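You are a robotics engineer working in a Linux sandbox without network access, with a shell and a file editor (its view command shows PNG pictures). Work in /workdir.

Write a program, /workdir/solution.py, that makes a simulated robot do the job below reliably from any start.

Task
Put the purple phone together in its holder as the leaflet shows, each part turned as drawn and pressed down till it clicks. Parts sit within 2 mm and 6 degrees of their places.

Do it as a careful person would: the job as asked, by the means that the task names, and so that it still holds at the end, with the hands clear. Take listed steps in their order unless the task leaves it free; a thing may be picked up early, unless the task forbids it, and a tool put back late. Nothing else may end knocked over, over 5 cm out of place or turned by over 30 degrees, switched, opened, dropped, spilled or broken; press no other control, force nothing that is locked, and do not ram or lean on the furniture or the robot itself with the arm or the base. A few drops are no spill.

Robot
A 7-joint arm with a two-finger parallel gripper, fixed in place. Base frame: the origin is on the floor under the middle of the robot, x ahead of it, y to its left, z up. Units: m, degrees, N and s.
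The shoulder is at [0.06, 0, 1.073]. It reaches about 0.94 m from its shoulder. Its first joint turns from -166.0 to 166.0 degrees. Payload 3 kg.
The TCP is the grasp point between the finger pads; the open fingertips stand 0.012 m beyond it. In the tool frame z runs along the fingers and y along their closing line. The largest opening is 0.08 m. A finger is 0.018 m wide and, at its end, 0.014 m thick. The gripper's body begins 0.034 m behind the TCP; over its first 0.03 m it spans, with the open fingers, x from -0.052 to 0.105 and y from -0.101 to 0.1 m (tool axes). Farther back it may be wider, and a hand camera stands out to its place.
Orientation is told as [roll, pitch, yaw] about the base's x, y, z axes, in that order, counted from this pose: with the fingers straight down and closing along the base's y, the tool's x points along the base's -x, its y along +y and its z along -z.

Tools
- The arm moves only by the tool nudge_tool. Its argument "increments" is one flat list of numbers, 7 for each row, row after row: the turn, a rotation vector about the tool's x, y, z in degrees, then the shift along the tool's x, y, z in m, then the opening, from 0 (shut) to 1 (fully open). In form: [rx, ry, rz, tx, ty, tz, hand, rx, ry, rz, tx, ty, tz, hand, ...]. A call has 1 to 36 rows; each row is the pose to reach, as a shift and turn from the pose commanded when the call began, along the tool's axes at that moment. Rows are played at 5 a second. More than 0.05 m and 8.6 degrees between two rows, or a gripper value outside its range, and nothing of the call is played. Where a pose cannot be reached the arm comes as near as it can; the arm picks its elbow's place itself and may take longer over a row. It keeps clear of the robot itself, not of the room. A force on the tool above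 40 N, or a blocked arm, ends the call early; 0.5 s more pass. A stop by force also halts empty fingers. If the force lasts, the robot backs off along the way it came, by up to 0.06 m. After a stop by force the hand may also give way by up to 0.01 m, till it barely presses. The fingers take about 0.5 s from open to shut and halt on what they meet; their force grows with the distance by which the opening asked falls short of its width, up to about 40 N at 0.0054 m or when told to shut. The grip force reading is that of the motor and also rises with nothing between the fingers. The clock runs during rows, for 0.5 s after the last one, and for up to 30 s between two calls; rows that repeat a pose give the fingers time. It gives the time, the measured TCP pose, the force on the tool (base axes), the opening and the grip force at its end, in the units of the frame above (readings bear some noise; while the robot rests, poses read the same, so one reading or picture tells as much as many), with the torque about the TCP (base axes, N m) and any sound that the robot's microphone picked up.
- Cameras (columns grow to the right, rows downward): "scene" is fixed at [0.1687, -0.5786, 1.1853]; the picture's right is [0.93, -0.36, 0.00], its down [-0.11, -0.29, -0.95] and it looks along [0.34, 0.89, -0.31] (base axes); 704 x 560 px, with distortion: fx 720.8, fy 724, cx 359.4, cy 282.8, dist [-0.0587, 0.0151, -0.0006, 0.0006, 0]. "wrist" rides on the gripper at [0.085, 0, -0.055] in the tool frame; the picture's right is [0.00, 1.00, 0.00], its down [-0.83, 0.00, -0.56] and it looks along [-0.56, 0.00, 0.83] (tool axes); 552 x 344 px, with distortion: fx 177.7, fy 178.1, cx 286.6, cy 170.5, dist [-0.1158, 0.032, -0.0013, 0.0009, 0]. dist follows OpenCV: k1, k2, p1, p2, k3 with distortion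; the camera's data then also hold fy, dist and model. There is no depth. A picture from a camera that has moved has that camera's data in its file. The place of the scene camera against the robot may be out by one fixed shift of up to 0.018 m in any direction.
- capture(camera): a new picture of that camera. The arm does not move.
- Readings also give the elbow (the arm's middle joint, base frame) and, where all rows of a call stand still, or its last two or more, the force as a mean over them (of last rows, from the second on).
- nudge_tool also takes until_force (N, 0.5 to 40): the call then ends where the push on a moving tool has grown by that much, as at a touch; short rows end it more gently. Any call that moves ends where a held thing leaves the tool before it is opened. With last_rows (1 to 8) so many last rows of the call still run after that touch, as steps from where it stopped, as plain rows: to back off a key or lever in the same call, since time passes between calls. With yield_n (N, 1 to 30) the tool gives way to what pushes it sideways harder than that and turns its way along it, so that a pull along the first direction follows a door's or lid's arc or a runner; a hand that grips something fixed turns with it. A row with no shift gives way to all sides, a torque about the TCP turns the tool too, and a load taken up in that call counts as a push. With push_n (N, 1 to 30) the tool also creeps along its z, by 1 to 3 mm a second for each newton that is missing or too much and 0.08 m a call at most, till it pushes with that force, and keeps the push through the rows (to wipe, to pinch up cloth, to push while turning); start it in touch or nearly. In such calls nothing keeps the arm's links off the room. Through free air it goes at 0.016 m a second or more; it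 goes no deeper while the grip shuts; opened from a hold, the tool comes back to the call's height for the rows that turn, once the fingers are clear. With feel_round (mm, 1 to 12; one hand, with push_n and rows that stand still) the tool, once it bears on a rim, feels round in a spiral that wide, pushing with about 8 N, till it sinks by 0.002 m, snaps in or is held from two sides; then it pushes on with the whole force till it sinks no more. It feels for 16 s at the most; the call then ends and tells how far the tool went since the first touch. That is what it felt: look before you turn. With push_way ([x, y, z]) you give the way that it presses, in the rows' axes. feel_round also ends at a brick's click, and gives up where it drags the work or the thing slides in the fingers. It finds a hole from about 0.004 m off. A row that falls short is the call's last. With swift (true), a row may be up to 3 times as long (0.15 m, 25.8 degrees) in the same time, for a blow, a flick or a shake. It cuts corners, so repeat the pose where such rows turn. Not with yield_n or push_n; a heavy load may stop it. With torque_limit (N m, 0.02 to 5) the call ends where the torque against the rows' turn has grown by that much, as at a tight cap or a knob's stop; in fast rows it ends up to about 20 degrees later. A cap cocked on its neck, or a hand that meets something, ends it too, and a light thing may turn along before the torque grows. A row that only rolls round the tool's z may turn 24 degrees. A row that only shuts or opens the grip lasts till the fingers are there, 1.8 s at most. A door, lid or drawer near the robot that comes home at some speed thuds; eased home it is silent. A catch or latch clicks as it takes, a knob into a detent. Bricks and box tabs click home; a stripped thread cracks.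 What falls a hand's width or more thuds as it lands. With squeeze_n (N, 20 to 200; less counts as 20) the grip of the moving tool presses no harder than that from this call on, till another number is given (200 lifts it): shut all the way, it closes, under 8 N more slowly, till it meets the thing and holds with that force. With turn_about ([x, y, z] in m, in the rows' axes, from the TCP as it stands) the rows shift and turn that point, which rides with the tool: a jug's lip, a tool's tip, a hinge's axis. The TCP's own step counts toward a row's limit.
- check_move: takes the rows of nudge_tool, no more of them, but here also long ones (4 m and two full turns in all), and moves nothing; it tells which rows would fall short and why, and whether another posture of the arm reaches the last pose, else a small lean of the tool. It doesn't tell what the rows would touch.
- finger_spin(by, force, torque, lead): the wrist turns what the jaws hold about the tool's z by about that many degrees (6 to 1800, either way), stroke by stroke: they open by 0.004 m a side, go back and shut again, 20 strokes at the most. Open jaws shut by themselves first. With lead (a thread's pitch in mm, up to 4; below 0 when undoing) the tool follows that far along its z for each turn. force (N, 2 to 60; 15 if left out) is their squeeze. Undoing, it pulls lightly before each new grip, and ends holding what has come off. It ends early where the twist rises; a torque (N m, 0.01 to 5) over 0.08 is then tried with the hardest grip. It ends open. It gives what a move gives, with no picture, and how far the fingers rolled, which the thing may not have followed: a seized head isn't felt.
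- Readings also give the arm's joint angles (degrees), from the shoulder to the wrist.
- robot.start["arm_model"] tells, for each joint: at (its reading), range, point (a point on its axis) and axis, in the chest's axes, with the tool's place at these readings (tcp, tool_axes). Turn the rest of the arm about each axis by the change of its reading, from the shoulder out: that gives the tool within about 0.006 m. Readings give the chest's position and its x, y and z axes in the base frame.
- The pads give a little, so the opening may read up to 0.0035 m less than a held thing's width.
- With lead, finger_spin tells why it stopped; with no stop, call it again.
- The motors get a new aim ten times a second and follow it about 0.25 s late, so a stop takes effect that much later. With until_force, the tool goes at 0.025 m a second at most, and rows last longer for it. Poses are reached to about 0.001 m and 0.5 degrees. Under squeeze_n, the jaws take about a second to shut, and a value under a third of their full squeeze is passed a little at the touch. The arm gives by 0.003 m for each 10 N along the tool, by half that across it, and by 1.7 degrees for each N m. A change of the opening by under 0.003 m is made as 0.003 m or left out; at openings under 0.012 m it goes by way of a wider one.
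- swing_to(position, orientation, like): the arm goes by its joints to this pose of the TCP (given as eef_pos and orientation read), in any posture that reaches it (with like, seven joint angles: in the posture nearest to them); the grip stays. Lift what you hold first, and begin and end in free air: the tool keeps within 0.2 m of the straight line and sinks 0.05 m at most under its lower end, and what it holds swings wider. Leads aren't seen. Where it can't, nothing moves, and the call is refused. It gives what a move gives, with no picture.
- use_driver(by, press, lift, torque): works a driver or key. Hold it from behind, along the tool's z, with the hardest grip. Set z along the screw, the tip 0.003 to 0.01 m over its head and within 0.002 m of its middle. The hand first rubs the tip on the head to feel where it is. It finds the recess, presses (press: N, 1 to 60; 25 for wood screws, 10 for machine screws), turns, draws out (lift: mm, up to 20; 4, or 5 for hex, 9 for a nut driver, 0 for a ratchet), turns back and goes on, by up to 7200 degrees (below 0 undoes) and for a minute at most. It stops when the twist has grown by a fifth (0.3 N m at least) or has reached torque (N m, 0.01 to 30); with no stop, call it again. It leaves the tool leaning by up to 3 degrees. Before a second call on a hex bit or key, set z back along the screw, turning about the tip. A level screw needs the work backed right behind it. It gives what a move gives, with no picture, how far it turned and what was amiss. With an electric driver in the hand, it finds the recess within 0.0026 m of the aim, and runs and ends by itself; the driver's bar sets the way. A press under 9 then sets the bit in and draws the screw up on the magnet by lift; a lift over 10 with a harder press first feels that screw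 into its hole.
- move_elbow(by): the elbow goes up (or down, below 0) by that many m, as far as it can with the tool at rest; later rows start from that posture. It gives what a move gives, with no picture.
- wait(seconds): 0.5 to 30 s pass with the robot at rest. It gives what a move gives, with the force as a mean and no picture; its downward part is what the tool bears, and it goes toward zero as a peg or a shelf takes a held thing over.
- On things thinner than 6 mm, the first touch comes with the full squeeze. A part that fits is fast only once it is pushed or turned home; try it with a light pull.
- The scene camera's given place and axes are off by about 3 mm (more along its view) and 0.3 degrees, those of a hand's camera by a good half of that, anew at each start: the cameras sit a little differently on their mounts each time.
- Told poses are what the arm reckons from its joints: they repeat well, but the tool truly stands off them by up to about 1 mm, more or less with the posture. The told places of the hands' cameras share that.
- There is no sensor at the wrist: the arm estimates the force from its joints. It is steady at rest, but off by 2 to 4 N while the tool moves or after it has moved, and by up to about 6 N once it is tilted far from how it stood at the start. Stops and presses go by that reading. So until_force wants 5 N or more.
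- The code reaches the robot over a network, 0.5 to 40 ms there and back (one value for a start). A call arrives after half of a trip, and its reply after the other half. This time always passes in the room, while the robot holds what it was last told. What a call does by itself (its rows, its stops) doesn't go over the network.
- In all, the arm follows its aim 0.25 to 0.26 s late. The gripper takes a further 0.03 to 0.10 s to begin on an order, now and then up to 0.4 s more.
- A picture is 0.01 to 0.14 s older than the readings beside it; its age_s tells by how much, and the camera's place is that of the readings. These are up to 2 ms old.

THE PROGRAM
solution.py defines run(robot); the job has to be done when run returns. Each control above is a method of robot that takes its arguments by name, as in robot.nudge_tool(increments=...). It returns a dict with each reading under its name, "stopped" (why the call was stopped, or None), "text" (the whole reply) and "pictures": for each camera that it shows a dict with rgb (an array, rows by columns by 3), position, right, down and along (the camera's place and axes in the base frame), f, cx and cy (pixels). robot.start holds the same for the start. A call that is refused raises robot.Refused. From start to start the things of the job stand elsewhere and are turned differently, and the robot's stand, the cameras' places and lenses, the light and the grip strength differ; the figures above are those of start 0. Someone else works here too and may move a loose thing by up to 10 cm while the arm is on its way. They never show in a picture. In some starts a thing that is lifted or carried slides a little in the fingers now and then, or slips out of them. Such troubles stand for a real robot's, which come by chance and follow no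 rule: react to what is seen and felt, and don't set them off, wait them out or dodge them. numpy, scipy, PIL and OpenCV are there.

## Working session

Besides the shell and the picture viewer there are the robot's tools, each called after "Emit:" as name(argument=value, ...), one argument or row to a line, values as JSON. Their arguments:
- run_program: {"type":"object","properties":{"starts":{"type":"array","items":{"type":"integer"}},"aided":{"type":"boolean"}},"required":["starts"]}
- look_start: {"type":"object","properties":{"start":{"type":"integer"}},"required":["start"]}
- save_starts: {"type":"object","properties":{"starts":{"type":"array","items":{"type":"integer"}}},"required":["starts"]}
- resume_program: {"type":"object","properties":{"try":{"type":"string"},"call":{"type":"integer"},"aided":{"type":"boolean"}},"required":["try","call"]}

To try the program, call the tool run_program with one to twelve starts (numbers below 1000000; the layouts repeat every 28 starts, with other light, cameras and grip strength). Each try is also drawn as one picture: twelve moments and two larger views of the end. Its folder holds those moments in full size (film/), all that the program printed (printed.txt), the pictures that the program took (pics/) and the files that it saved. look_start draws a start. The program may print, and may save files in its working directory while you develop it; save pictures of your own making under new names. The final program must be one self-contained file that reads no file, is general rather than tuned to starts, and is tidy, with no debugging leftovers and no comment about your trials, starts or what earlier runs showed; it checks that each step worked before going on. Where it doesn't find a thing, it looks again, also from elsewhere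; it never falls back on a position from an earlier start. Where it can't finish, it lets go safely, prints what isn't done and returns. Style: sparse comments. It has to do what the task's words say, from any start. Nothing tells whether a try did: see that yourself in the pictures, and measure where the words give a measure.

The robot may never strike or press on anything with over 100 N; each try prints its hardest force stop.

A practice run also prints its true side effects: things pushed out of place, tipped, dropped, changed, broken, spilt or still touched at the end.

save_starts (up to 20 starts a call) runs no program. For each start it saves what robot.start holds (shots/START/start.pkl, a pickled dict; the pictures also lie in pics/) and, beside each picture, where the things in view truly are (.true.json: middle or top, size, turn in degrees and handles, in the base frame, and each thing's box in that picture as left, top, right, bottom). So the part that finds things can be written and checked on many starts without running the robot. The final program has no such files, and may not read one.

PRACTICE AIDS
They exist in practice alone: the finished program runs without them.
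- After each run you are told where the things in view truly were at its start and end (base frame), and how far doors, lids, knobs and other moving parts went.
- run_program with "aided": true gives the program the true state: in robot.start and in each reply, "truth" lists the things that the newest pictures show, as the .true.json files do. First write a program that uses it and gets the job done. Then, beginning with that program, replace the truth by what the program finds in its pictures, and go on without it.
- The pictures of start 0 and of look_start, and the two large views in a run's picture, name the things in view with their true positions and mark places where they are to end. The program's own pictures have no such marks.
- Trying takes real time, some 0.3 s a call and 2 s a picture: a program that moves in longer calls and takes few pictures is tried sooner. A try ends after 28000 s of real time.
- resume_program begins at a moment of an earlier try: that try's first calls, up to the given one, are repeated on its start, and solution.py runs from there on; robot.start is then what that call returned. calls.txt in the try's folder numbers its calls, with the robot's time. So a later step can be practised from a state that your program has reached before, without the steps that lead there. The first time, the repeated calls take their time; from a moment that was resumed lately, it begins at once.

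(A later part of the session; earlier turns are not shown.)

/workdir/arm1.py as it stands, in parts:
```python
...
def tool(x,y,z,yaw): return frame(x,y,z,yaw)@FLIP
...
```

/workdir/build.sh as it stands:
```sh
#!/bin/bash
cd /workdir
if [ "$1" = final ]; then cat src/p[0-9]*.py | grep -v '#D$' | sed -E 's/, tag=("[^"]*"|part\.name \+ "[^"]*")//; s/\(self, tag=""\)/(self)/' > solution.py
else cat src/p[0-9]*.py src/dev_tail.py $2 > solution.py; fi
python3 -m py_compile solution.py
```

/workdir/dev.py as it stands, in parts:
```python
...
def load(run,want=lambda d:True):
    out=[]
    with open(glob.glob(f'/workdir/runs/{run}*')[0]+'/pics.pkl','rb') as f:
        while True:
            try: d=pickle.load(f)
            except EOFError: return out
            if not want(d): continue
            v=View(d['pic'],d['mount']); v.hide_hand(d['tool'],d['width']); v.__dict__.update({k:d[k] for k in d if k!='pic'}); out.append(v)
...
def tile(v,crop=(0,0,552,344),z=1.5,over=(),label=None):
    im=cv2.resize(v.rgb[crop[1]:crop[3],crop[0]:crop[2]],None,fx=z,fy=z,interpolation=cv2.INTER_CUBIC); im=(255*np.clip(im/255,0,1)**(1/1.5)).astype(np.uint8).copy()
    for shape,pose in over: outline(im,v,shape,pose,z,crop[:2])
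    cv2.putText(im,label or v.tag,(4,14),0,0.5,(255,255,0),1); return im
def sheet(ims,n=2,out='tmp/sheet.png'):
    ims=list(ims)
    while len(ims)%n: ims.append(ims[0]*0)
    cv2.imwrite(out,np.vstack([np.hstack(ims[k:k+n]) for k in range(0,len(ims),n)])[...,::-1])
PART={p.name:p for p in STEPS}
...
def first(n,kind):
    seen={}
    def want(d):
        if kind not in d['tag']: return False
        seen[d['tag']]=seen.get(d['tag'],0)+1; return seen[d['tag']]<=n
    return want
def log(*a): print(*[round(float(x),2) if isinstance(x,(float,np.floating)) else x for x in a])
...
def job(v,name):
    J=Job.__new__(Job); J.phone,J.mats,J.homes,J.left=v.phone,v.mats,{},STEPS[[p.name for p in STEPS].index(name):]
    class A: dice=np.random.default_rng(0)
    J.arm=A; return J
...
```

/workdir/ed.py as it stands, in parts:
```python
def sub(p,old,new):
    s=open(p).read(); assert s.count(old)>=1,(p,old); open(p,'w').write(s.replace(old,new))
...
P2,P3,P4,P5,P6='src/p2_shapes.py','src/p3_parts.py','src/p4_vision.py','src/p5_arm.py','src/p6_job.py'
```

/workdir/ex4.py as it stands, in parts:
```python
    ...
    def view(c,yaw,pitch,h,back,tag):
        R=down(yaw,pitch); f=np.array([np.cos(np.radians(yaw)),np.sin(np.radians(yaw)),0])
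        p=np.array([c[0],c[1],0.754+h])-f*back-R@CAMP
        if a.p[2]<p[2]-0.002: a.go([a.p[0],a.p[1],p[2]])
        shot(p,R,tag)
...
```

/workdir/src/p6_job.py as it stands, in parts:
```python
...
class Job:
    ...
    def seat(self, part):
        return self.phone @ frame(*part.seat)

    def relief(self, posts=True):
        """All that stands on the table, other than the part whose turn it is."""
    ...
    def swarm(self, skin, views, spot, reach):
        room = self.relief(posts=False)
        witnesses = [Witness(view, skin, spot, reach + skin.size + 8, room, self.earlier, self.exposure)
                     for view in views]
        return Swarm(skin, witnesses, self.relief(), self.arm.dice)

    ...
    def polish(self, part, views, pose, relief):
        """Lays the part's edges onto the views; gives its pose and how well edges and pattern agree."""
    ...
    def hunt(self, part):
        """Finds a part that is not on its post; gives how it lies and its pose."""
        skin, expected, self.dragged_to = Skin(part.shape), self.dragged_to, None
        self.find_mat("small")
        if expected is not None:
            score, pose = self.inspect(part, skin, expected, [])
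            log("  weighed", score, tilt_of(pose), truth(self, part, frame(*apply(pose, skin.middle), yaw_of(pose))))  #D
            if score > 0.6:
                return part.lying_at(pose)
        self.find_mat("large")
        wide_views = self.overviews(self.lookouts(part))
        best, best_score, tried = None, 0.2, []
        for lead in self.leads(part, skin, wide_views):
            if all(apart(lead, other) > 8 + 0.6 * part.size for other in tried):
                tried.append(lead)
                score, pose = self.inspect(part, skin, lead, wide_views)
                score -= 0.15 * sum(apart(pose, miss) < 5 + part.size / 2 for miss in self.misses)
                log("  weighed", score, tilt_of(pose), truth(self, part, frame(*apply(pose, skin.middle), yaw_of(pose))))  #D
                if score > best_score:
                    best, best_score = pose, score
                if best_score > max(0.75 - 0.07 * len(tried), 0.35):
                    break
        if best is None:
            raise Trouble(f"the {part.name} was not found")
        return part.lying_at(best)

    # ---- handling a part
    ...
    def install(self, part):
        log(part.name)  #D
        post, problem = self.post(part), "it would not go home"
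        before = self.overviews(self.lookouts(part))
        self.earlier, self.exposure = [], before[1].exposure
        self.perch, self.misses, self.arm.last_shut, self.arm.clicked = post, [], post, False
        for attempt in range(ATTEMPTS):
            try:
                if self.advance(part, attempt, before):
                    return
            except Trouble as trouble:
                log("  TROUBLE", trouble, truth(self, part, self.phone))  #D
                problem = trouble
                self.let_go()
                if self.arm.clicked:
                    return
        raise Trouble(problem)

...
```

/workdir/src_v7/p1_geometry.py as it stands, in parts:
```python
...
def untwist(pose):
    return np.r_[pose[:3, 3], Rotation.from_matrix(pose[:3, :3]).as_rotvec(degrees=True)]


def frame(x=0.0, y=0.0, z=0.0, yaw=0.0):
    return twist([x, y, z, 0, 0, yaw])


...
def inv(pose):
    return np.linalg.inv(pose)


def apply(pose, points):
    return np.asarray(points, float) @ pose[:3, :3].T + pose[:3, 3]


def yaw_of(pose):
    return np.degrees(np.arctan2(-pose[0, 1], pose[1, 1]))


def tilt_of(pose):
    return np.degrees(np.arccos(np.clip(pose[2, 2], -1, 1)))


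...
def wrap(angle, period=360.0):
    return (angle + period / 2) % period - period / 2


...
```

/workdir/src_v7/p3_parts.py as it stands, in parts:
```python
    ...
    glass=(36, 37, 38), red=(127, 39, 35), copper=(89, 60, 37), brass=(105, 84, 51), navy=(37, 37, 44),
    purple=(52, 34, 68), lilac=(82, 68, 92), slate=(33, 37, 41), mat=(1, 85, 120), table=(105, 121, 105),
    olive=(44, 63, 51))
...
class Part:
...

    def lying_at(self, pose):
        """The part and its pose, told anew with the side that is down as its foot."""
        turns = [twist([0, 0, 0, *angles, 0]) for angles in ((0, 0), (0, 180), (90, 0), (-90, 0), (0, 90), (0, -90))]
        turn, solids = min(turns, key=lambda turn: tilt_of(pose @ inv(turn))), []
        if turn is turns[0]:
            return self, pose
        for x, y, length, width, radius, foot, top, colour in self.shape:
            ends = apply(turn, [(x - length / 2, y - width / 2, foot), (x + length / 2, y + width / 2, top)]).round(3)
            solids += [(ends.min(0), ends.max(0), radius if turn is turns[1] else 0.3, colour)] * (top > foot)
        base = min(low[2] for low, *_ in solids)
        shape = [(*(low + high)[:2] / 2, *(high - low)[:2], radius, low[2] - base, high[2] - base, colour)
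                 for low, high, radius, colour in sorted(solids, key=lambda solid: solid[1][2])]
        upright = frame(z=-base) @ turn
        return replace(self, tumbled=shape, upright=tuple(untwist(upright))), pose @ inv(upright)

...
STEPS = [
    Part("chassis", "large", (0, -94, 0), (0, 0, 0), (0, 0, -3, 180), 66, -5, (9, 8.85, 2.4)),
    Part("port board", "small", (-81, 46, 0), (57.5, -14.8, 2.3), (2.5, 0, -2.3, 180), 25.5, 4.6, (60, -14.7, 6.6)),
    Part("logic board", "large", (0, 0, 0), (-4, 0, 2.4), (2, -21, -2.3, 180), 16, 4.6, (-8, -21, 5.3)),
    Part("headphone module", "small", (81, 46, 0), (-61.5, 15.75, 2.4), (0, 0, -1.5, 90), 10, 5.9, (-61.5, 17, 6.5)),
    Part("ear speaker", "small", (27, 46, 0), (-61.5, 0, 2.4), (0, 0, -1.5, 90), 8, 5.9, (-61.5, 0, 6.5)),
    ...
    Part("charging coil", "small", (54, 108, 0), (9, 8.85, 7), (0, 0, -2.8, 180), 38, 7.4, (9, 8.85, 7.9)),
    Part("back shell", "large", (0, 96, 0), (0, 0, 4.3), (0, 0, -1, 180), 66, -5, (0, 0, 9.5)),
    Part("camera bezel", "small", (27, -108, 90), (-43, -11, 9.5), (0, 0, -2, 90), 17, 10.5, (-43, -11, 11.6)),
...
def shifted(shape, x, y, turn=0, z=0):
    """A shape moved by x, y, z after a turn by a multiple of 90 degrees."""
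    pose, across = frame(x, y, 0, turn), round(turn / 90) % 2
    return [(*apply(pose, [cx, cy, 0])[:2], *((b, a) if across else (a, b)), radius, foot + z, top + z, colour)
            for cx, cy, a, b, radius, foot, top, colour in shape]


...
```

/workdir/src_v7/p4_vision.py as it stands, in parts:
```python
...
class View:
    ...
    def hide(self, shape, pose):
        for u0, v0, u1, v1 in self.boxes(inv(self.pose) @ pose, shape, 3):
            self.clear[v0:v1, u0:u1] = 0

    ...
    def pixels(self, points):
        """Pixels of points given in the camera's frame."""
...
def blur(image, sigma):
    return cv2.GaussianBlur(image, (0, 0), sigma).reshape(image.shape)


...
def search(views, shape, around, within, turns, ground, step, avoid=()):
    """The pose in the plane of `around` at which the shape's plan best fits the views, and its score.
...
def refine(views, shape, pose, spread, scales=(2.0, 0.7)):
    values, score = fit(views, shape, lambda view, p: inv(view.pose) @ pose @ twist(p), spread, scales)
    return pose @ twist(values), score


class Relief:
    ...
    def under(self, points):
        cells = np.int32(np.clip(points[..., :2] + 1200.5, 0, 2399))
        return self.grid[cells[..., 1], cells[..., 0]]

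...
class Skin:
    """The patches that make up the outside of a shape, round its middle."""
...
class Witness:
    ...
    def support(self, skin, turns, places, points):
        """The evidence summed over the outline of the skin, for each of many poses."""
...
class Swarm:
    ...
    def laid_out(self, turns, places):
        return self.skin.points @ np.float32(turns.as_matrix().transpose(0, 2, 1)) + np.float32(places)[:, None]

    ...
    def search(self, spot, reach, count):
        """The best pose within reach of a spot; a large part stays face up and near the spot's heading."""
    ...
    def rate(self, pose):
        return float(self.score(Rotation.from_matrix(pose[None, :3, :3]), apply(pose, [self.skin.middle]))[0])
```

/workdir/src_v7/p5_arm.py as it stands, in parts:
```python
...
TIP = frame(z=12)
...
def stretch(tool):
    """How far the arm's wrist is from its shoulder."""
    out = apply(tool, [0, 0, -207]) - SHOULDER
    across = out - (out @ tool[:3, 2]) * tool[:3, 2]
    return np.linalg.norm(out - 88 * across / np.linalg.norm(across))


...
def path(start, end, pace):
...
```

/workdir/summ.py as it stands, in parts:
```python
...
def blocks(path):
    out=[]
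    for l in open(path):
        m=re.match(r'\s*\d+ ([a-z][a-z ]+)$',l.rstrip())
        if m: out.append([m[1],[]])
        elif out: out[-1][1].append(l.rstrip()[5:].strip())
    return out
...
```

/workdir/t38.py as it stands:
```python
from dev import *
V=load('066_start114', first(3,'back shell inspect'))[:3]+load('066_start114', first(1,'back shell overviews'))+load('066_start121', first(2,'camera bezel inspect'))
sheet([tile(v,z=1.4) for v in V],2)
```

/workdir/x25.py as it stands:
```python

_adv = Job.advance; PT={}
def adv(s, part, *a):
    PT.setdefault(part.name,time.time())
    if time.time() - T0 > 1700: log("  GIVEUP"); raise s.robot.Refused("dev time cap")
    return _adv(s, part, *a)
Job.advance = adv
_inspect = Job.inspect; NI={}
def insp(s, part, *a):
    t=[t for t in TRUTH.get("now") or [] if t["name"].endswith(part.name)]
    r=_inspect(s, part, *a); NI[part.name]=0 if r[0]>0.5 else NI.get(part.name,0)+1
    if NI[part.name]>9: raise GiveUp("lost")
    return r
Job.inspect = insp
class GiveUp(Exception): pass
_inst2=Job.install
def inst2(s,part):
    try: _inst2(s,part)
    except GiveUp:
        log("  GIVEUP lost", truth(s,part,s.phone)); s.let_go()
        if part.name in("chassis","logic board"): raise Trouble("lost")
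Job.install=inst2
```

```bash
cd /workdir; cat > t40.py <<'E'
from dev import *
ims=[]
for s in (112,113,114,115,116,117,118,119,120,121,122,123):
    V=load(f'066_start{s}',first(2,'back shell find_on_post'))
    v=V[1]; P=PART['back shell']
    post=v.mats['large']@frame(0,96)
    print(s, 'tilt',180-tilt_of(v.tool), untwist(inv(post)@v.tool@TIP)[:3], 'phone yaw', yaw_of(v.phone), 'stretch seat', stretch(v.phone@inv(post)@v.tool))
    if s in (112,117,122):
        pose,_=search([V[0]],P.shape,post,12,np.arange(-9,10,3),'mat',1.29)
        pose,sc=refine(V,P.shape,pose,[2,2,1,0,0,4])
        ims+=[tile(w,z=1.6,over=[(P.shape,pose)],label=f'{s} {sc:.2f}') for w in V]
sheet(ims,2)
E
python3 t40.py
```

```text
112 tilt 24.00019600288138 [33.27  2.74 26.24] phone yaw -90.03456204201302 stretch seat 539.1612927520961
113 tilt 6.2000000000000455 [ 6.99  1.28 23.19] phone yaw -90.1810067139033 stretch seat 550.3711393590546
114 tilt 23.899999999999977 [31.59  2.82 26.13] phone yaw -45.08932691764962 stretch seat 521.5743608319004
115 tilt 24.001763968139073 [32.33  2.67 26.54] phone yaw -90.08492819871864 stretch seat 521.6378527299318
116 tilt 21.20022498517622 [28.58  2.27 25.53] phone yaw -44.96588875850284 stretch seat 491.3963280399688
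117 tilt 23.80079142503206 [ 61.83 -12.65  26.22] phone yaw -44.99121691016753 stretch seat 512.6413037362178
118 tilt 15.300318989135206 [19.27  3.97 24.94] phone yaw -44.94750089444526 stretch seat 549.175134917602
119 tilt 23.800197858732332 [33.87 -0.63 25.92] phone yaw -44.85810375455783 stretch seat 565.9633556003078
120 tilt 14.800000000000011 [19.65  0.88 24.8 ] phone yaw -45.17714159918923 stretch seat 500.4400650341288
121 tilt 12.100000000000023 [15.76  2.45 24.88] phone yaw -45.080885240484065 stretch seat 551.1837466436825
122 tilt 6.100816518196183 [ 8.13  0.3  23.47] phone yaw -90.03841325843987 stretch seat 549.2379462871766
123 tilt 18.00429674358523 [25.27  2.5  26.02] phone yaw -90.03022980590674 stretch seat 549.0061819655402
```

View /workdir/tmp/sheet.png

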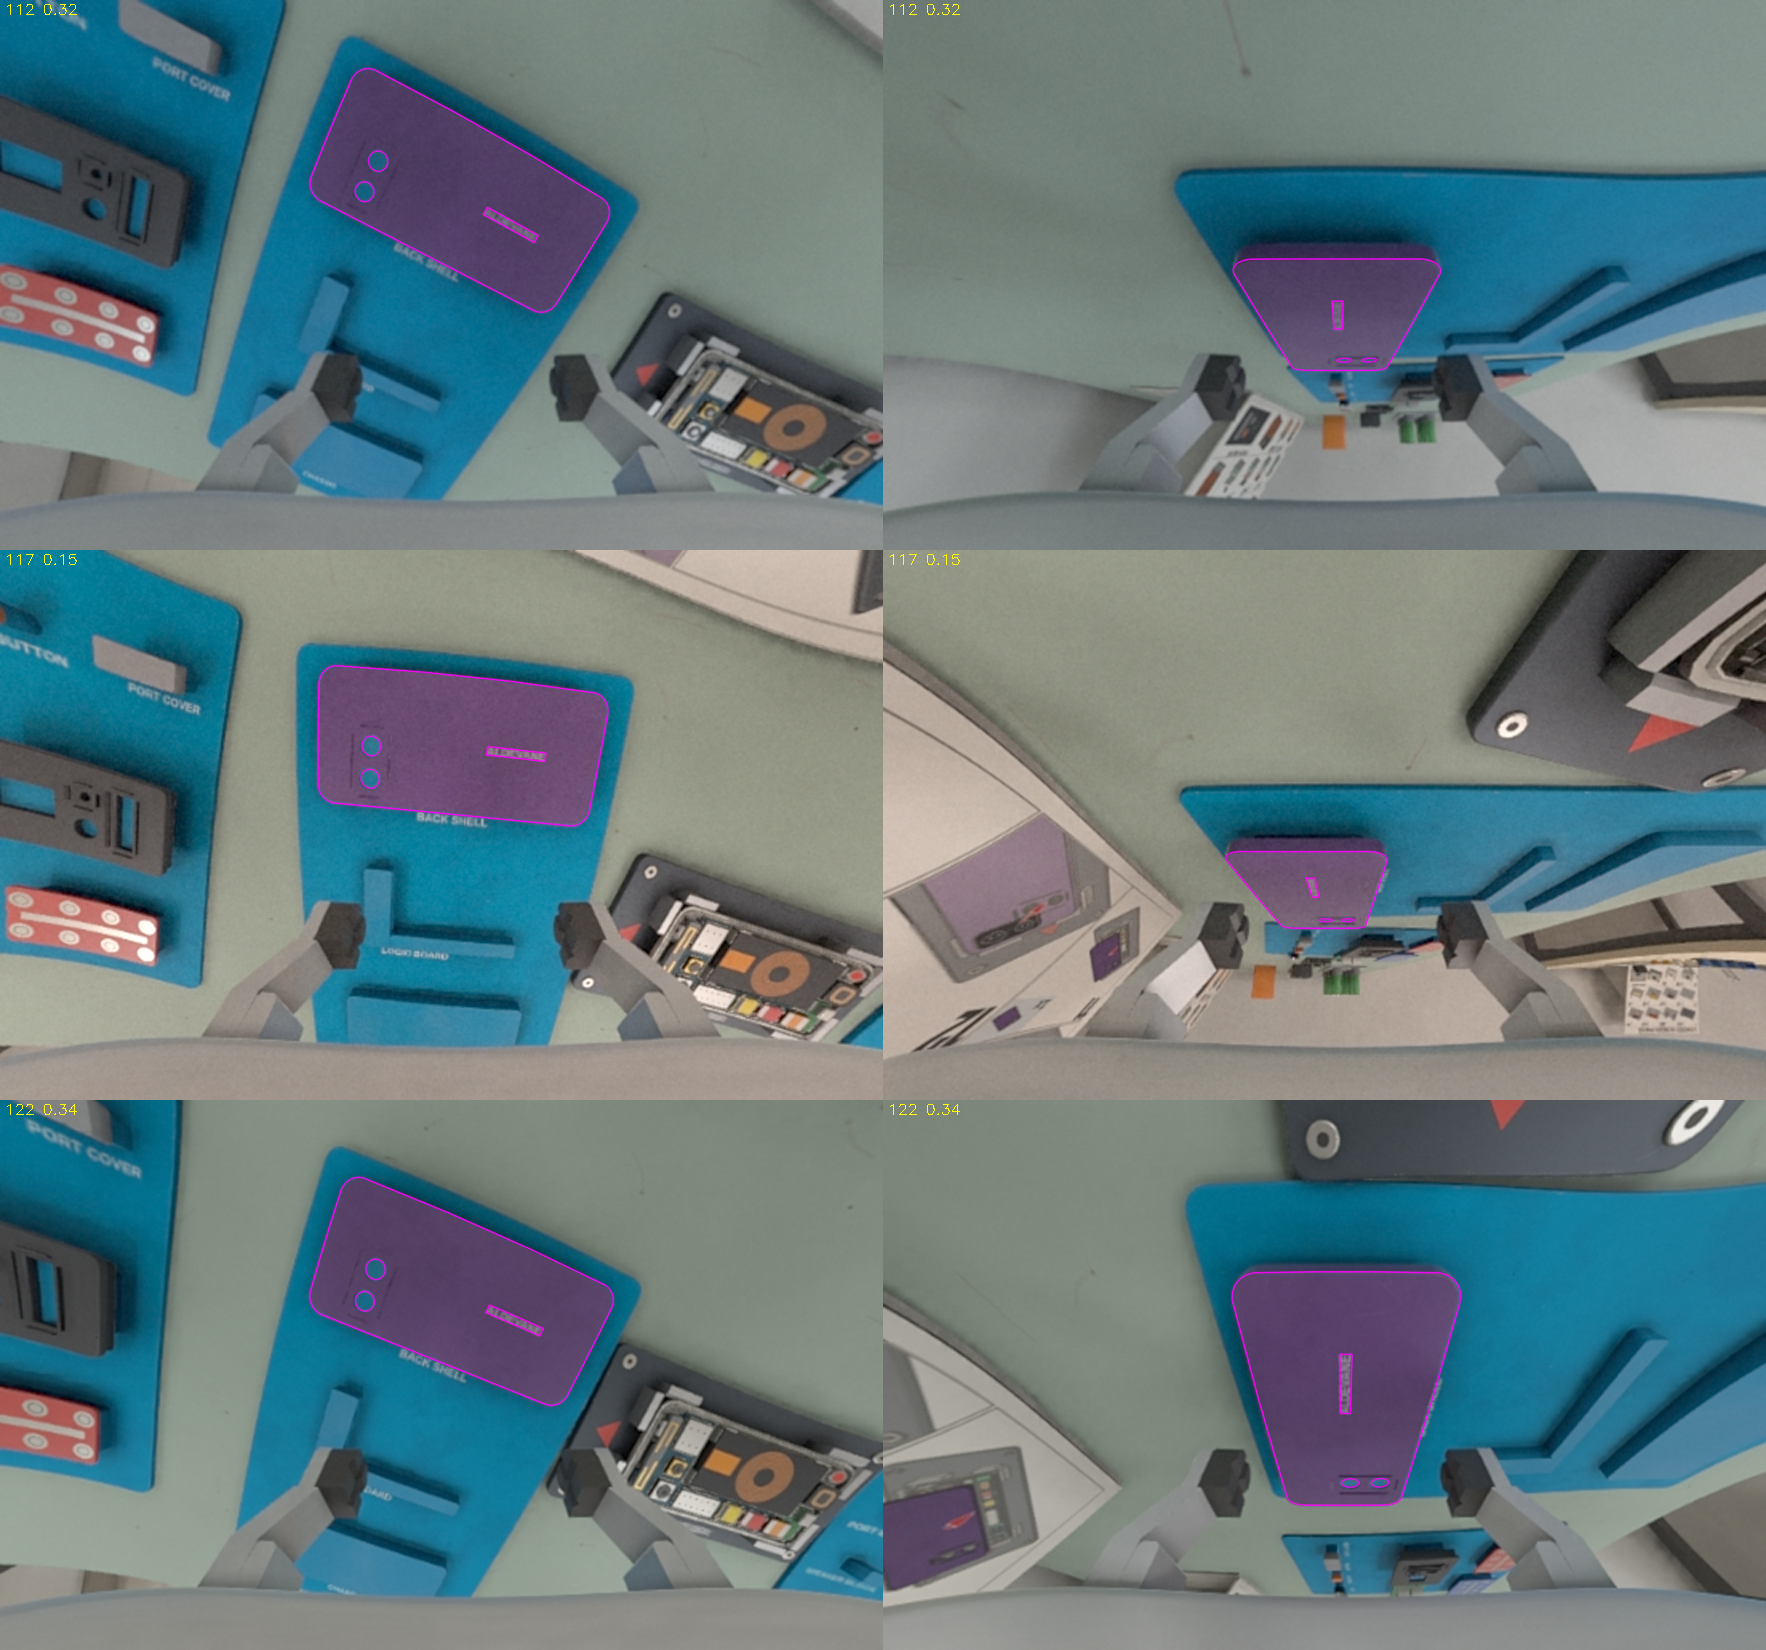

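```bash
cd /workdir; cat > t41.py <<'E'
from dev import *
from summ import blocks
import re,os
for d in sorted(glob.glob('runs/04[128]_*')+glob.glob('runs/055_*')+glob.glob('runs/066_*')):
    if not os.path.exists(d+'/log.txt'): continue
    B=dict(blocks(d+'/log.txt'))
    if 'back shell' not in B: continue
    L=B['back shell']
    try: V=load(d[5:],first(2,'back shell find_on_post'))
    except Exception as e: V=[]
    tl=180-tilt_of(V[1].tool) if len(V)>1 else -1
    k=[i for i,l in enumerate(L) if l.startswith('release')]
    if not k: continue
    pr=[l for l in L[k[0]:] if l.startswith(('press','gave'))][:1]
    print(d[5:],'tilt %2.0f'%tl, 'free' if any(l.startswith('free') for l in L[:k[0]]) else '    ', L[k[0]-1][:60], '|', L[k[0]+1][:40], pr[0][:11] if pr else '', pr[0].split()[-1] if pr else '')
E
python3 t41.py | sort -k3 -n
```

```text
042_start29 tilt  6      settle 4 [-0.08  0.04  0.31 -0.19 -0.1   0.14] -0.93 | placed T<> press True  -1.0/25
042_start38 tilt  6      settle 5 [ 0.15  0.12  0.39  0.12 -0.1   0.17] -0.09 | placed T<> press True  -1.1/24
048_start57 tilt  6      settle 5 [ 0.03 -0.21 -0.2  -0.01  0.1  -0.08] 3.18 | placed T<> press True  -1.0/25
055_start66 tilt  6      settle 5 [ 0.04 -0.24  0.09  0.1   0.1   0.04] 0.76 | placed T<> press True  -1.1/27
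055_start85 tilt  6      settle 3 [ 0.06  0.05 -0.01  0.01 -0.    0.14] 2.03 | placed T<> press True  -1.1/26
066_start113 tilt  6      settle 4 [-0.15  0.02 -0.49  0.   -0.    0.02] 0.39 | placed T<> press True  -1.0/22
066_start122 tilt  6      settle 1 [ 0.09  0.    0.15 -0.    0.2  -0.04] -0.02 | placed T<> press True  -1.3/25
042_start37 tilt 12      settle 6 [-0.    0.04 -0.41  0.02  0.2   0.11] 3.28 | placed T<> press True  -0.7/25
066_start121 tilt 12      settle 4 [ 0.12  0.08 -0.03 -0.14 -0.2  -0.18] 3.6 | placed T<> press True  -1.0/24
042_start34 tilt 15      settle 12 [-0.29 -0.29 -0.65 -0.06  0.3   0.14] 6.59 | placed T<> press True  -0.8/21
042_start36 tilt 15      settle 11 [-0.27 -0.21 -0.55 -0.11  0.   -0.05] 2.79 | placed T<> press True  -0.6/21
042_start40 tilt 15      settle 6 [-0.07 -0.3  -0.19 -0.18 -0.1   0.07] 1.77 | placed T<> press True  -0.6/23
048_start62 tilt 15      settle 8 [ 0.03 -0.02 -0.22  0.17 -0.   -0.09] 4.99 | placed T<> press True  -0.9/22
048_start64 tilt 15      settle 9 [ 0.09 -0.12 -0.32  0.33 -0.   -0.27] 7.17 | placed T<> press True  -0.9/21
055_start90 tilt 15      settle 12 [-0.25 -0.26 -0.71 -0.13 -0.2  -0.12] 6.38 | placed T<> press True  -1.1/24
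066_start118 tilt 15      settle 4 [ 0.03  0.08 -0.32 -0.11  0.1  -0.05] 2.96 | placed T<> press True  -0.8/24
066_start120 tilt 15      settle 5 [-0.18  0.1  -0.26 -0.39  0.3   0.02] 1.55 | placed T<> press True  -1.1/25
048_start39 tilt 18      settle 7 [0.25 0.03 0.23 0.41 0.   0.03] 4.63 | placed T<> press True  -1.0/22
066_start123 tilt 18 free settle 10 [-0.17 -0.16 -0.41 -0.07  0.1  -0.22] 5.05 | placed T<> gave False  1.1/2
042_start32 tilt 21      settle 5 [-0.18 -0.11 -0.11 -0.17 -0.1   0.07] 4.77 | placed T<> press True  -0.7/26
042_start60 tilt 21      settle 12 [ 0.46  0.49  0.73 -0.25  0.1  -0.12] 3.1 | placed T<> press True  -0.7/24
048_start60 tilt 21      settle 6 [-0.33 -0.59 -1.28  0.06  0.1   0.41] 6.98 | placed T<> press True  -0.8/23
055_start87 tilt 21      settle 1 [-0.38 -0.76 -1.8   0.08 -0.1   0.18] 6.31 | placed T<> press False -0.5/36
055_start88 tilt 21      settle 2 [-0.27 -0.43 -1.18  0.01 -0.2   0.02] 3.03 | placed T<> press True  -1.0/23
066_start116 tilt 21      settle 1 [-0.42 -0.95 -1.55 -0.32 -0.1  -0.06] 2.25 | placed T<> gave False  0.8/36
042_start35 tilt 24      settle 1 [-0.51 -0.24 -1.63 -0.07  0.1  -0.15] 4.64 | placed T<> press True  -0.8/25
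042_start63 tilt 24      settle 1 [-0.7  -0.02 -1.16  0.03 -0.    0.29] 3.18 | placed T<> press True  -0.4/25
048_start56 tilt 24      settle 1 [-1.13 -0.15 -1.58  0.23  0.    0.07] 4.28 | placed T<> press True  -0.8/24
048_start58 tilt 24      settle 1 [-1.03 -0.39 -1.29 -0.27 -0.   -0.15] 6.19 | placed T<> press True  -0.9/21
048_start59 tilt 24      settle 1 [-0.99 -0.54 -1.18  0.13 -0.2   0.3 ] 2.5 | placed T<> press True  -1.3/23
048_start61 tilt 24 free settle 1 [ 0.08  0.    0.05 -0.23  0.   -0.07] 2.42 | placed T<> press True  -0.8/24
048_start63 tilt 24      settle 1 [-0.76 -0.88 -1.47  0.09 -0.1  -0.02] 2.45 | placed T<> press True  -0.8/25
055_start69 tilt 24      settle 5 [ 0.07 -0.1  -0.14 -0.02 -0.2  -0.04] 3.34 | placed T<> press True  -1.0/23
055_start89 tilt 24 free settle 5 [-0.29  0.04 -0.2   0.15  0.3  -0.12] 1.84 | placed T<> press True  -1.1/22
055_start91 tilt 24      settle 1 [-0.87  0.65 -1.91 -0.04  0.2   0.14] 6.85 | placed T<> press True  -1.0/21
066_start112 tilt 24      settle 1 [-0.67 -0.41 -1.56 -0.03 -0.1   0.15] 4.73 | placed T<> press True  -1.2/24
066_start114 tilt 24      settle 1 [-0.72 -0.62 -1.32 -0.3  -0.1   0.01] 4.73 | placed T<> press False -0.3/31
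066_start115 tilt 24      settle 1 [-0.88 -0.21 -1.47  0.29  0.    0.2 ] 5.27 | placed T<> press True  -0.9/25
066_start117 tilt 24 free settle 5 [-0.05 -0.07 -0.09  0.    0.6  -0.29] 0.48 | placed T<> press True  -1.2/26
066_start119 tilt 24      settle 1 [-0.59 -0.51 -1.45  0.42  0.1   0.04] 1.74 | placed T<> press True  -1.0/23
```

```bash
cd /workdir; cat > t42.py <<'E'
from dev import *
V=load('066_start114',lambda d:'back shell inspect' in d['tag'])
print(len(V))
P=PART['back shell']
sheet([tile(v,z=1.6,over=[(P.shape,v.phone@frame(0,0,5.0))]) for v in V[:3]]+[tile(V[0],z=1.6)],2)
E
python3 t42.py
```

```text
30
```

View /workdir/tmp/sheet.png

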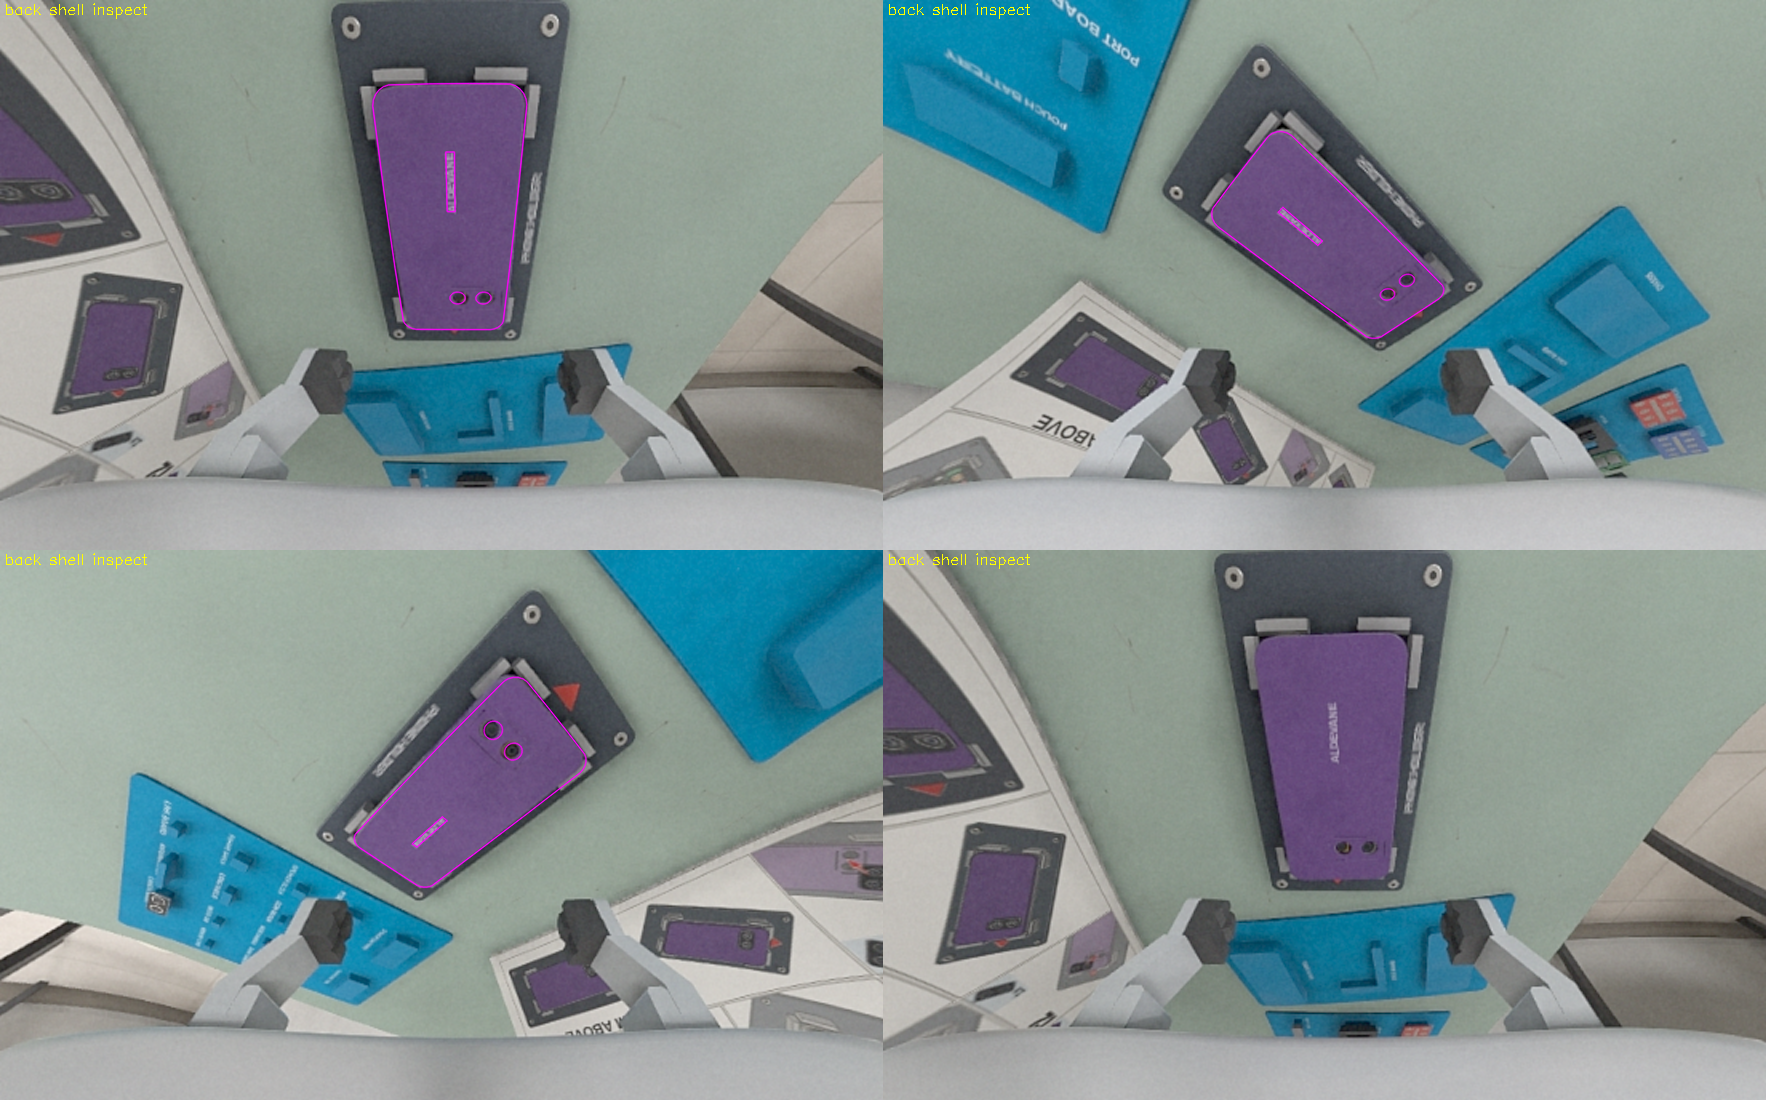

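```bash
cd /workdir; cat > t43.py <<'E'
from dev import *
P=PART['back shell']; skin=Skin(P.shape)
for s in (114,116):
    V=load(f'066_start{s}',lambda d:'back shell' in d['tag'] and any(k in d['tag'] for k in('inspect','overviews')))
    print([v.tag[11:] for v in V[:8]])
    before=V[:2]; wide=V[2:4]; views=V[4:7]
    J=job(views[0],'back shell'); J.exposure=before[1].exposure
    for v in before: v.hide(P.shape,J.post(P))
    J.earlier=before
    spot=J.phone
    sw=J.swarm(skin,views+wide,spot,8+.6*P.size)
    pose=J.phone@frame(0,-.7,5.2,1.4 if s==114 else .8)
    turns=Rotation.from_matrix(pose[None,:3,:3]); places=apply(pose,[skin.middle])
    points,m=sw.laid_out(turns,places),np.float32(turns.as_matrix())
    print(s,'support',[float(w.support(skin,m,places,points)[0]) for w in sw.witnesses], 'rate',sw.rate(pose), 'buried',((points[...,2]-sw.relief.under(points))<-2).mean(),'exp',J.exposure,[v.exposure for v in views])
    for v in views+wide:
        u=np.int32(v.pixels(apply(inv(v.pose)@pose,[(0,15,5),(50,-15,5),(-20,-15,5)]))); print(blur(v.rgb,2)[u[:,1],u[:,0]]/J.exposure)
    print(J.polish(P,views,pose,sw.relief)[1],J.feat)
    if s==114: sheet([np.uint8(np.dstack([w.evidence[list(skin.names).index('purple')]]*3)*127+128) for w in sw.witnesses]+[np.uint8(before[0].rgb)],3)
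E
python3 t43.py
```

```text
['overviews', 'overviews', 'overviews', 'overviews', 'inspect', 'inspect', 'inspect', 'inspect']Traceback (most recent call last):
  File "/workdir/t43.py", line 11, in <module>
    sw=J.swarm(skin,views+wide,spot,8+.6*P.size)
  File "/workdir/src/p6_job.py", line 235, in swarm
    room = self.relief(posts=False)
  File "/workdir/src/p6_job.py", line 203, in relief
    things += [(self.edge, [slab(900, 100, 0, -10, "", y=-51)])] * (self.edge is not None)
                ^^^^^^^^^
AttributeError: 'Job' object has no attribute 'edge'
```

View /workdir/tmp/sheet.png

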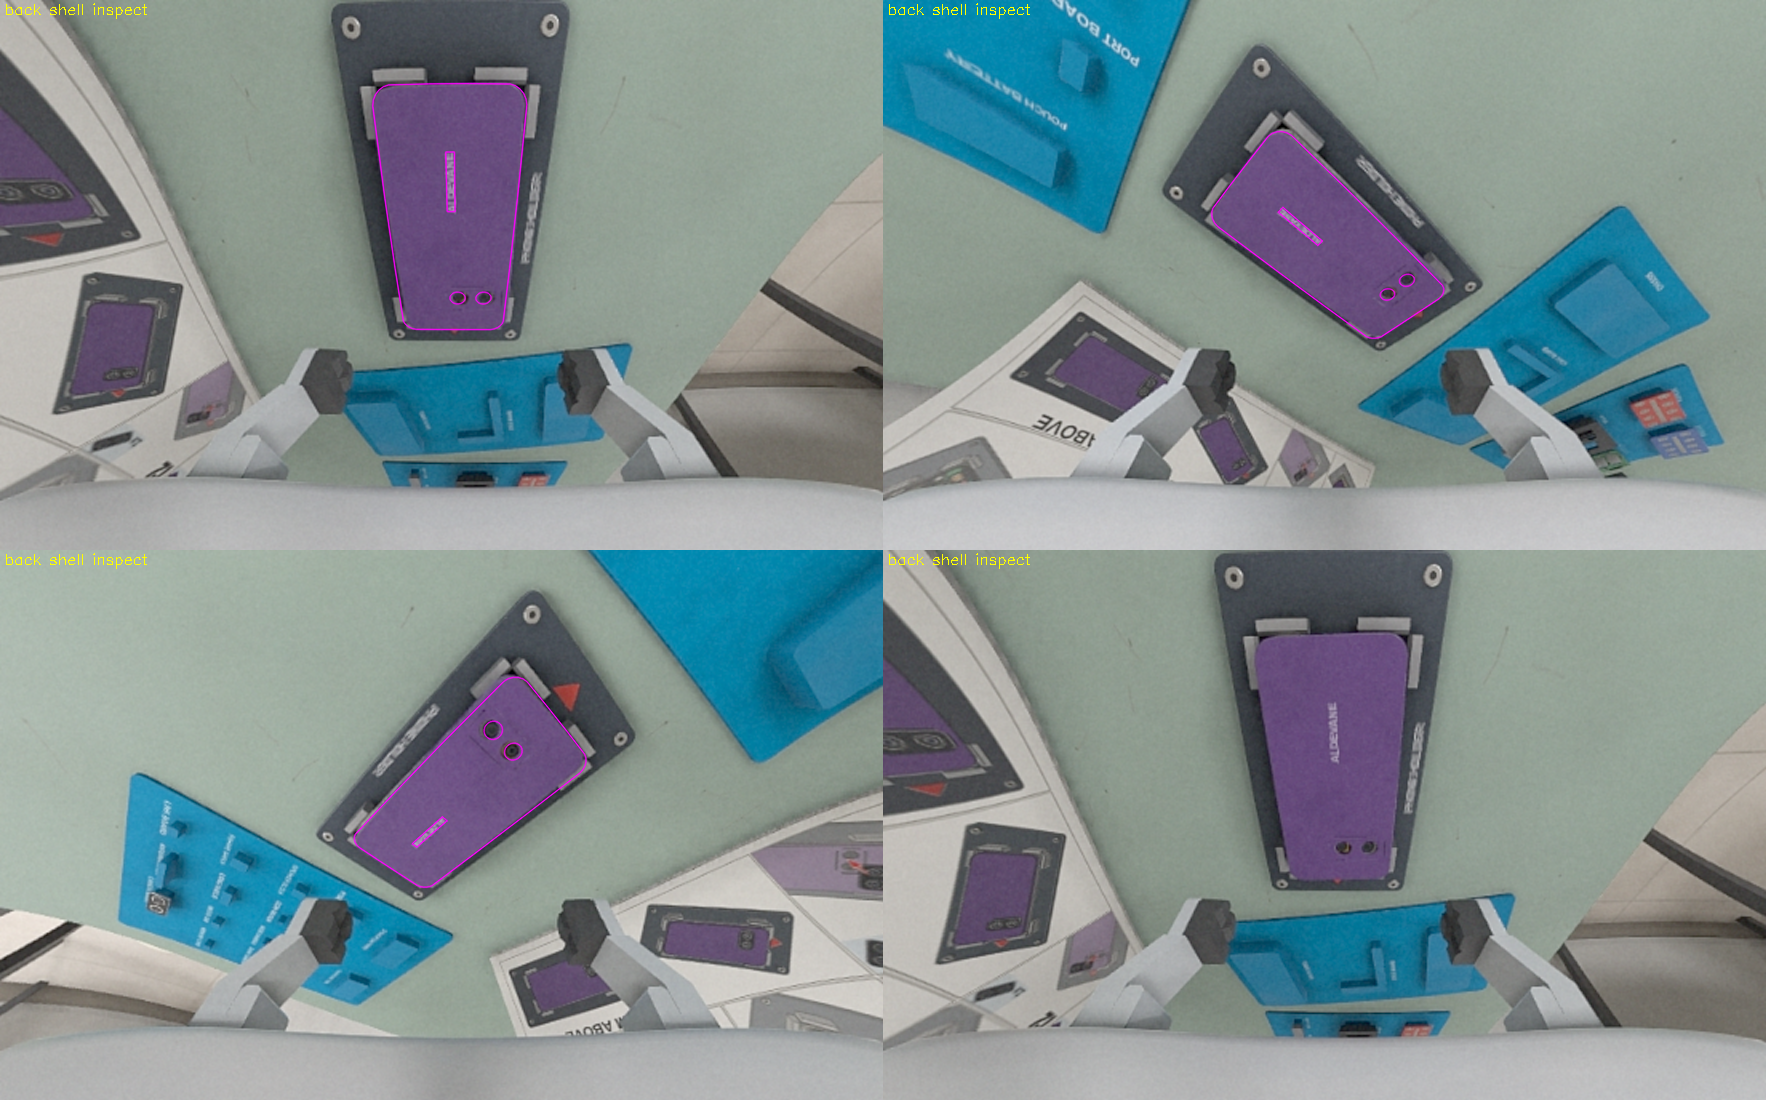

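```bash
cd /workdir; sed -i 's/    class A: dice/    J.edge=None\n    class A: dice/' dev.py; python3 t43.py
```

```text
['overviews', 'overviews', 'overviews', 'overviews', 'inspect', 'inspect', 'inspect', 'inspect']
114 support [0.2758007049560547, 0.1678902506828308, -0.12288110703229904, 0.2880142033100128, -0.2797599732875824] rate -0.06299092626563557 buried 0.18043478260869567 exp 0.8695652173913043 [0.9391304347826087, 1.1217391304347826, 1.208695652173913]
[[ 75.85  47.72 100.36]
 [ 77.05  48.71 102.5 ]
 [ 76.61  48.97 101.31]]
[[ 78.33  50.5  102.98]
 [ 80.21  51.27 106.57]
 [ 78.03  49.43 102.81]]
[[ 85.98  56.76 113.33]
 [ 87.45  58.71 114.44]
 [ 84.69  54.75 111.24]]
[[ 79.98  52.33 104.74]
 [ 80.77  53.33 107.09]
 [ 81.2   53.34 106.96]]
[[ 86.67  63.   109.26]
 [ 96.04  75.44 117.46]
 [100.86  80.81 122.45]]
0.06463181950151922 (0.18839257955551147, 0.10870612412691116, np.False_)
['overviews', 'overviews', 'overviews', 'overviews', 'inspect', 'inspect', 'inspect']
116 support [1.0153416395187378, 0.9078332185745239, 0.8641809821128845, 1.0236612558364868, 0.09898880869150162] rate 0.6516726093706877 buried 0.1826086956521739 exp 1.182608695652174 [1.1130434782608696, 1.1565217391304348, 1.1304347826086956]
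[[57.89 36.81 73.99]
 [60.33 39.05 76.69]
 [61.19 39.88 77.95]]
[[61.47 39.99 77.78]
 [61.46 39.57 78.27]
 [61.   39.08 77.51]]
[[61.24 40.12 77.3 ]
 [61.62 40.34 77.48]
 [60.69 39.22 77.88]]
[[66.98 44.84 83.51]
 [70.7  47.4  88.71]
 [69.53 46.38 87.41]]
[[59.45 41.73 72.88]
 [64.5  48.05 76.58]
 [67.46 51.76 80.  ]]
0.08718261286616327 (0.20491032302379608, 0.1294541209936142, np.False_)
```

```bash
cd /workdir; cat > t44.py <<'E'
from dev import *
P=PART['back shell']
for s in range(112,124):
    V=load(f'066_start{s}',lambda d:any(k in d['tag'] for k in('back shell overviews','camera bezel overviews','back shell find_on_post')))
    sh=[v for v in V if 'shell overviews' in v.tag][:2]; bz=[v for v in V if 'bezel' in v.tag][:2]; fp=[v for v in V if 'find_on' in v.tag][0]
    def col(v,pose):
        u=np.int32(v.pixels(apply(inv(v.pose)@pose,[(0,15,5),(50,-15,5),(-20,-15,5)]))); u=np.clip(u,0,v.size-1); return np.median(blur(v.rgb,2)[u[:,1],u[:,0]].sum(1))/154
    def tab(v):
        r=v.rgb; g=(r[...,1]>r[...,0]*1.07)&(r[...,1]>r[...,2]*1.07)&(v.clear>0)&(r[...,1]>60); return np.median(r[...,1][g])/121
    post=fp.mats['large']@frame(0,96)
    print(s,'exp',np.array([v.exposure for v in sh+bz]),'table',np.array([tab(v) for v in sh+bz]),'shell on post',np.array([col(sh[1],post),col(fp,post)]),'on phone',np.array([col(v,v.phone@frame(z=4.3)) for v in bz[:1]]))
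E
python3 t44.py
```

```text
112 exp [1.05 0.95 1.1  1.03] table [0.95 0.85 1.   0.93] shell on post [1.03 0.91] on phone [1.16]
113 exp [0.98 0.81 0.9  1.15] table [0.96 0.83 0.88 0.96] shell on post [1.04 0.91] on phone [1.08]
114 exp [1.07 0.87 1.1  1.14] table [1.02 0.93 1.07 1.08] shell on post [1.15 1.14] on phone [1.25]
115 exp [0.88 0.82 0.96 1.03] table [0.88 0.82 0.97 1.  ] shell on post [0.97 0.98] on phone [1.13]
116 exp [1.17 1.18 1.17 1.3 ] table [1.13 1.04 1.12 1.18] shell on post [1.33 1.14] on phone [1.31]
117 exp [1.07 0.95 1.04 1.04] table [0.87 0.74 0.86 0.98] shell on post [1.25 1.28] on phone [1.2]
118 exp [1.05 0.89 1.08 1.14] table [0.96 0.75 0.98 1.03] shell on post [0.92 0.84] on phone [1.16]
119 exp [1.04 1.01 1.02 1.15] table [0.99 0.91 0.98 1.11] shell on post [1.1 0.9] on phone [1.15]
120 exp [1.04 0.97 1.15 1.12] table [0.93 0.93 1.04 1.  ] shell on post [1.09 0.84] on phone [1.27]
121 exp [1.16 0.98 1.05 1.08] table [1.08 0.93 0.99 0.97] shell on post [1.18 1.01] on phone [1.22]
122 exp [1.18 0.96 1.07 1.07] table [1.12 0.91 1.02 1.04] shell on post [1.16 0.99] on phone [1.22]
123 exp [1.03 1.03 1.09 1.06] table [0.98 0.94 1.01 1.01] shell on post [1.05 0.95] on phone [1.2]
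```

```bash
cd /workdir; cat ed.py; cp -r src src_v8; cat > tmp/e.py <<'E'
from ed import *
sub(P3,'purple=(52, 34, 68), lilac=(82, 68, 92)','purple=(56, 37, 73), lilac=(86, 71, 97)')
sub(P3,'(0, 0, 4.3), (0, 0, -1, 180), 66, -5,','(0, 0, 4.3), (0, 0, 0, 180), 66, 4,')
sub(P3,'''    def lying_at(self, pose):''','''    def nearest_twin(self, pose, yaw):
        """Of the poses in which the part looks the same, the one that is turned most nearly by `yaw`."""
        looks = [sorted(np.round([layer[:7] for layer in shifted(self.shape, 0, 0, 90 * k)], 2).tolist())
                 for k in range(4)]
        twins = [pose @ frame(yaw=90 * k) for k in range(4) if looks[k] == looks[0]]
        return min(twins, key=lambda twin: abs(wrap(yaw_of(twin) - yaw)))

    def lying_at(self, pose):''')
sub(P6,'self.earlier, self.exposure = [], before[1].exposure','self.earlier, self.exposure = [], max(view.exposure for view in before)')
sub(P6,'''        return part.lying_at(best)
''','''        return part.lying_at(part.nearest_twin(best, yaw_of(self.seat(part)) + part.rest[2] / 2))
''')
E
PYTHONPATH=. python3 tmp/e.py; sed -i 's/J.exposure=before\[1\].exposure/J.exposure=max(v.exposure for v in before)/' t43.py; python3 t43.py | grep -v '^ *\['; python3 - <<'E'
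from dev import *
for p in STEPS: print(p.name, [round(yaw_of(p.nearest_twin(frame(yaw=k*90+5),0))) for k in range(4)])
E
cat x32.py
```

```text
def sub(p,old,new):
    s=open(p).read(); assert s.count(old)>=1,(p,old); open(p,'w').write(s.replace(old,new))
def between(p,a,b,new):
    s=open(p).read(); i=s.index(a); j=s.index(b,i); open(p,'w').write(s[:i]+new+s[j:])
P2,P3,P4,P5,P6='src/p2_shapes.py','src/p3_parts.py','src/p4_vision.py','src/p5_arm.py','src/p6_job.py'
114 support [0.8088818192481995, 0.7259430885314941, 0.5983301997184753, 0.8854023218154907, -0.1183461844921112] rate 0.4512385054827546 buried 0.18043478260869567 exp 1.0695652173913044 [0.9391304347826087, 1.1217391304347826, 1.208695652173913]
0.06878414392471316 (0.18839257955551147, 0.11793351173400879, np.False_)
116 support [1.0204213857650757, 0.9140957593917847, 0.8839874863624573, 1.0759254693984985, 0.11552316695451736] rate 0.6716621594843657 buried 0.1826086956521739 exp 1.182608695652174 [1.1130434782608696, 1.1565217391304348, 1.1304347826086956]
0.09121554210782053 (0.20491032302379608, 0.13841618597507477, np.False_)
chassis [5, 95, -175, -85]
port board [5, 95, -175, -85]
logic board [5, 95, -175, -85]
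headphone module [5, 95, -175, -85]
ear speaker [5, -85, 5, -85]
selfie camera [5, 5, 5, 5]
coin motor [5, 5, 5, 5]
speaker block [5, -85, 5, -85]
square shield [5, -85, 5, -85]
zoom camera [5, 5, 5, 5]
wide camera [5, 5, 5, 5]
memory card [5, 95, -175, -85]
micro sim [5, 95, -175, -85]
long shield [5, -85, 5, -85]
link board [5, -85, 5, -85]
pouch battery [5, 95, -175, -85]
antenna cover [5, -85, 5, -85]
charging coil [5, 95, -175, -85]
back shell [5, 95, -175, -85]
camera bezel [5, -85, 5, -85]

# cards only: drop each card CYC times on its way, recover, then place
CYC=2; DROPS={}; RNG=[]
_place=Job.place
def place(self,part,held):
    if not RNG: RNG.append(np.random.default_rng(int(self.mats["small"][0,3]*1000)))
    if part.is_card and DROPS.get(part.name,0)<1:
        DROPS[part.name]=DROPS.get(part.name,0)+1
        INJECT.update(drop=RNG[0].uniform(0,.95),width=self.arm.width)
    _place(self,part,held)
Job.place=place
def xrun(s):
    s.find_holder(); s.touch_pad(); s.calibrate(); s.find_mat("small"); s.find_mat("large")
    for name in ("chassis","logic board","memory card","micro sim"):
        part=next(p for p in STEPS if p.name==name)
        s.left.remove(part); s.left.insert(0,part)
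        try: s.install(part)
        except Trouble as e:
            log("  GIVEUP",e)
            if not part.is_card: return
        s.left.remove(part)
Job.run=xrun
ATTEMPTS=15
```

```bash
cd /workdir
cat x32.py x25.py > tmp/x.py; ./build.sh dev tmp/x.py
```

```text
(no output)
```

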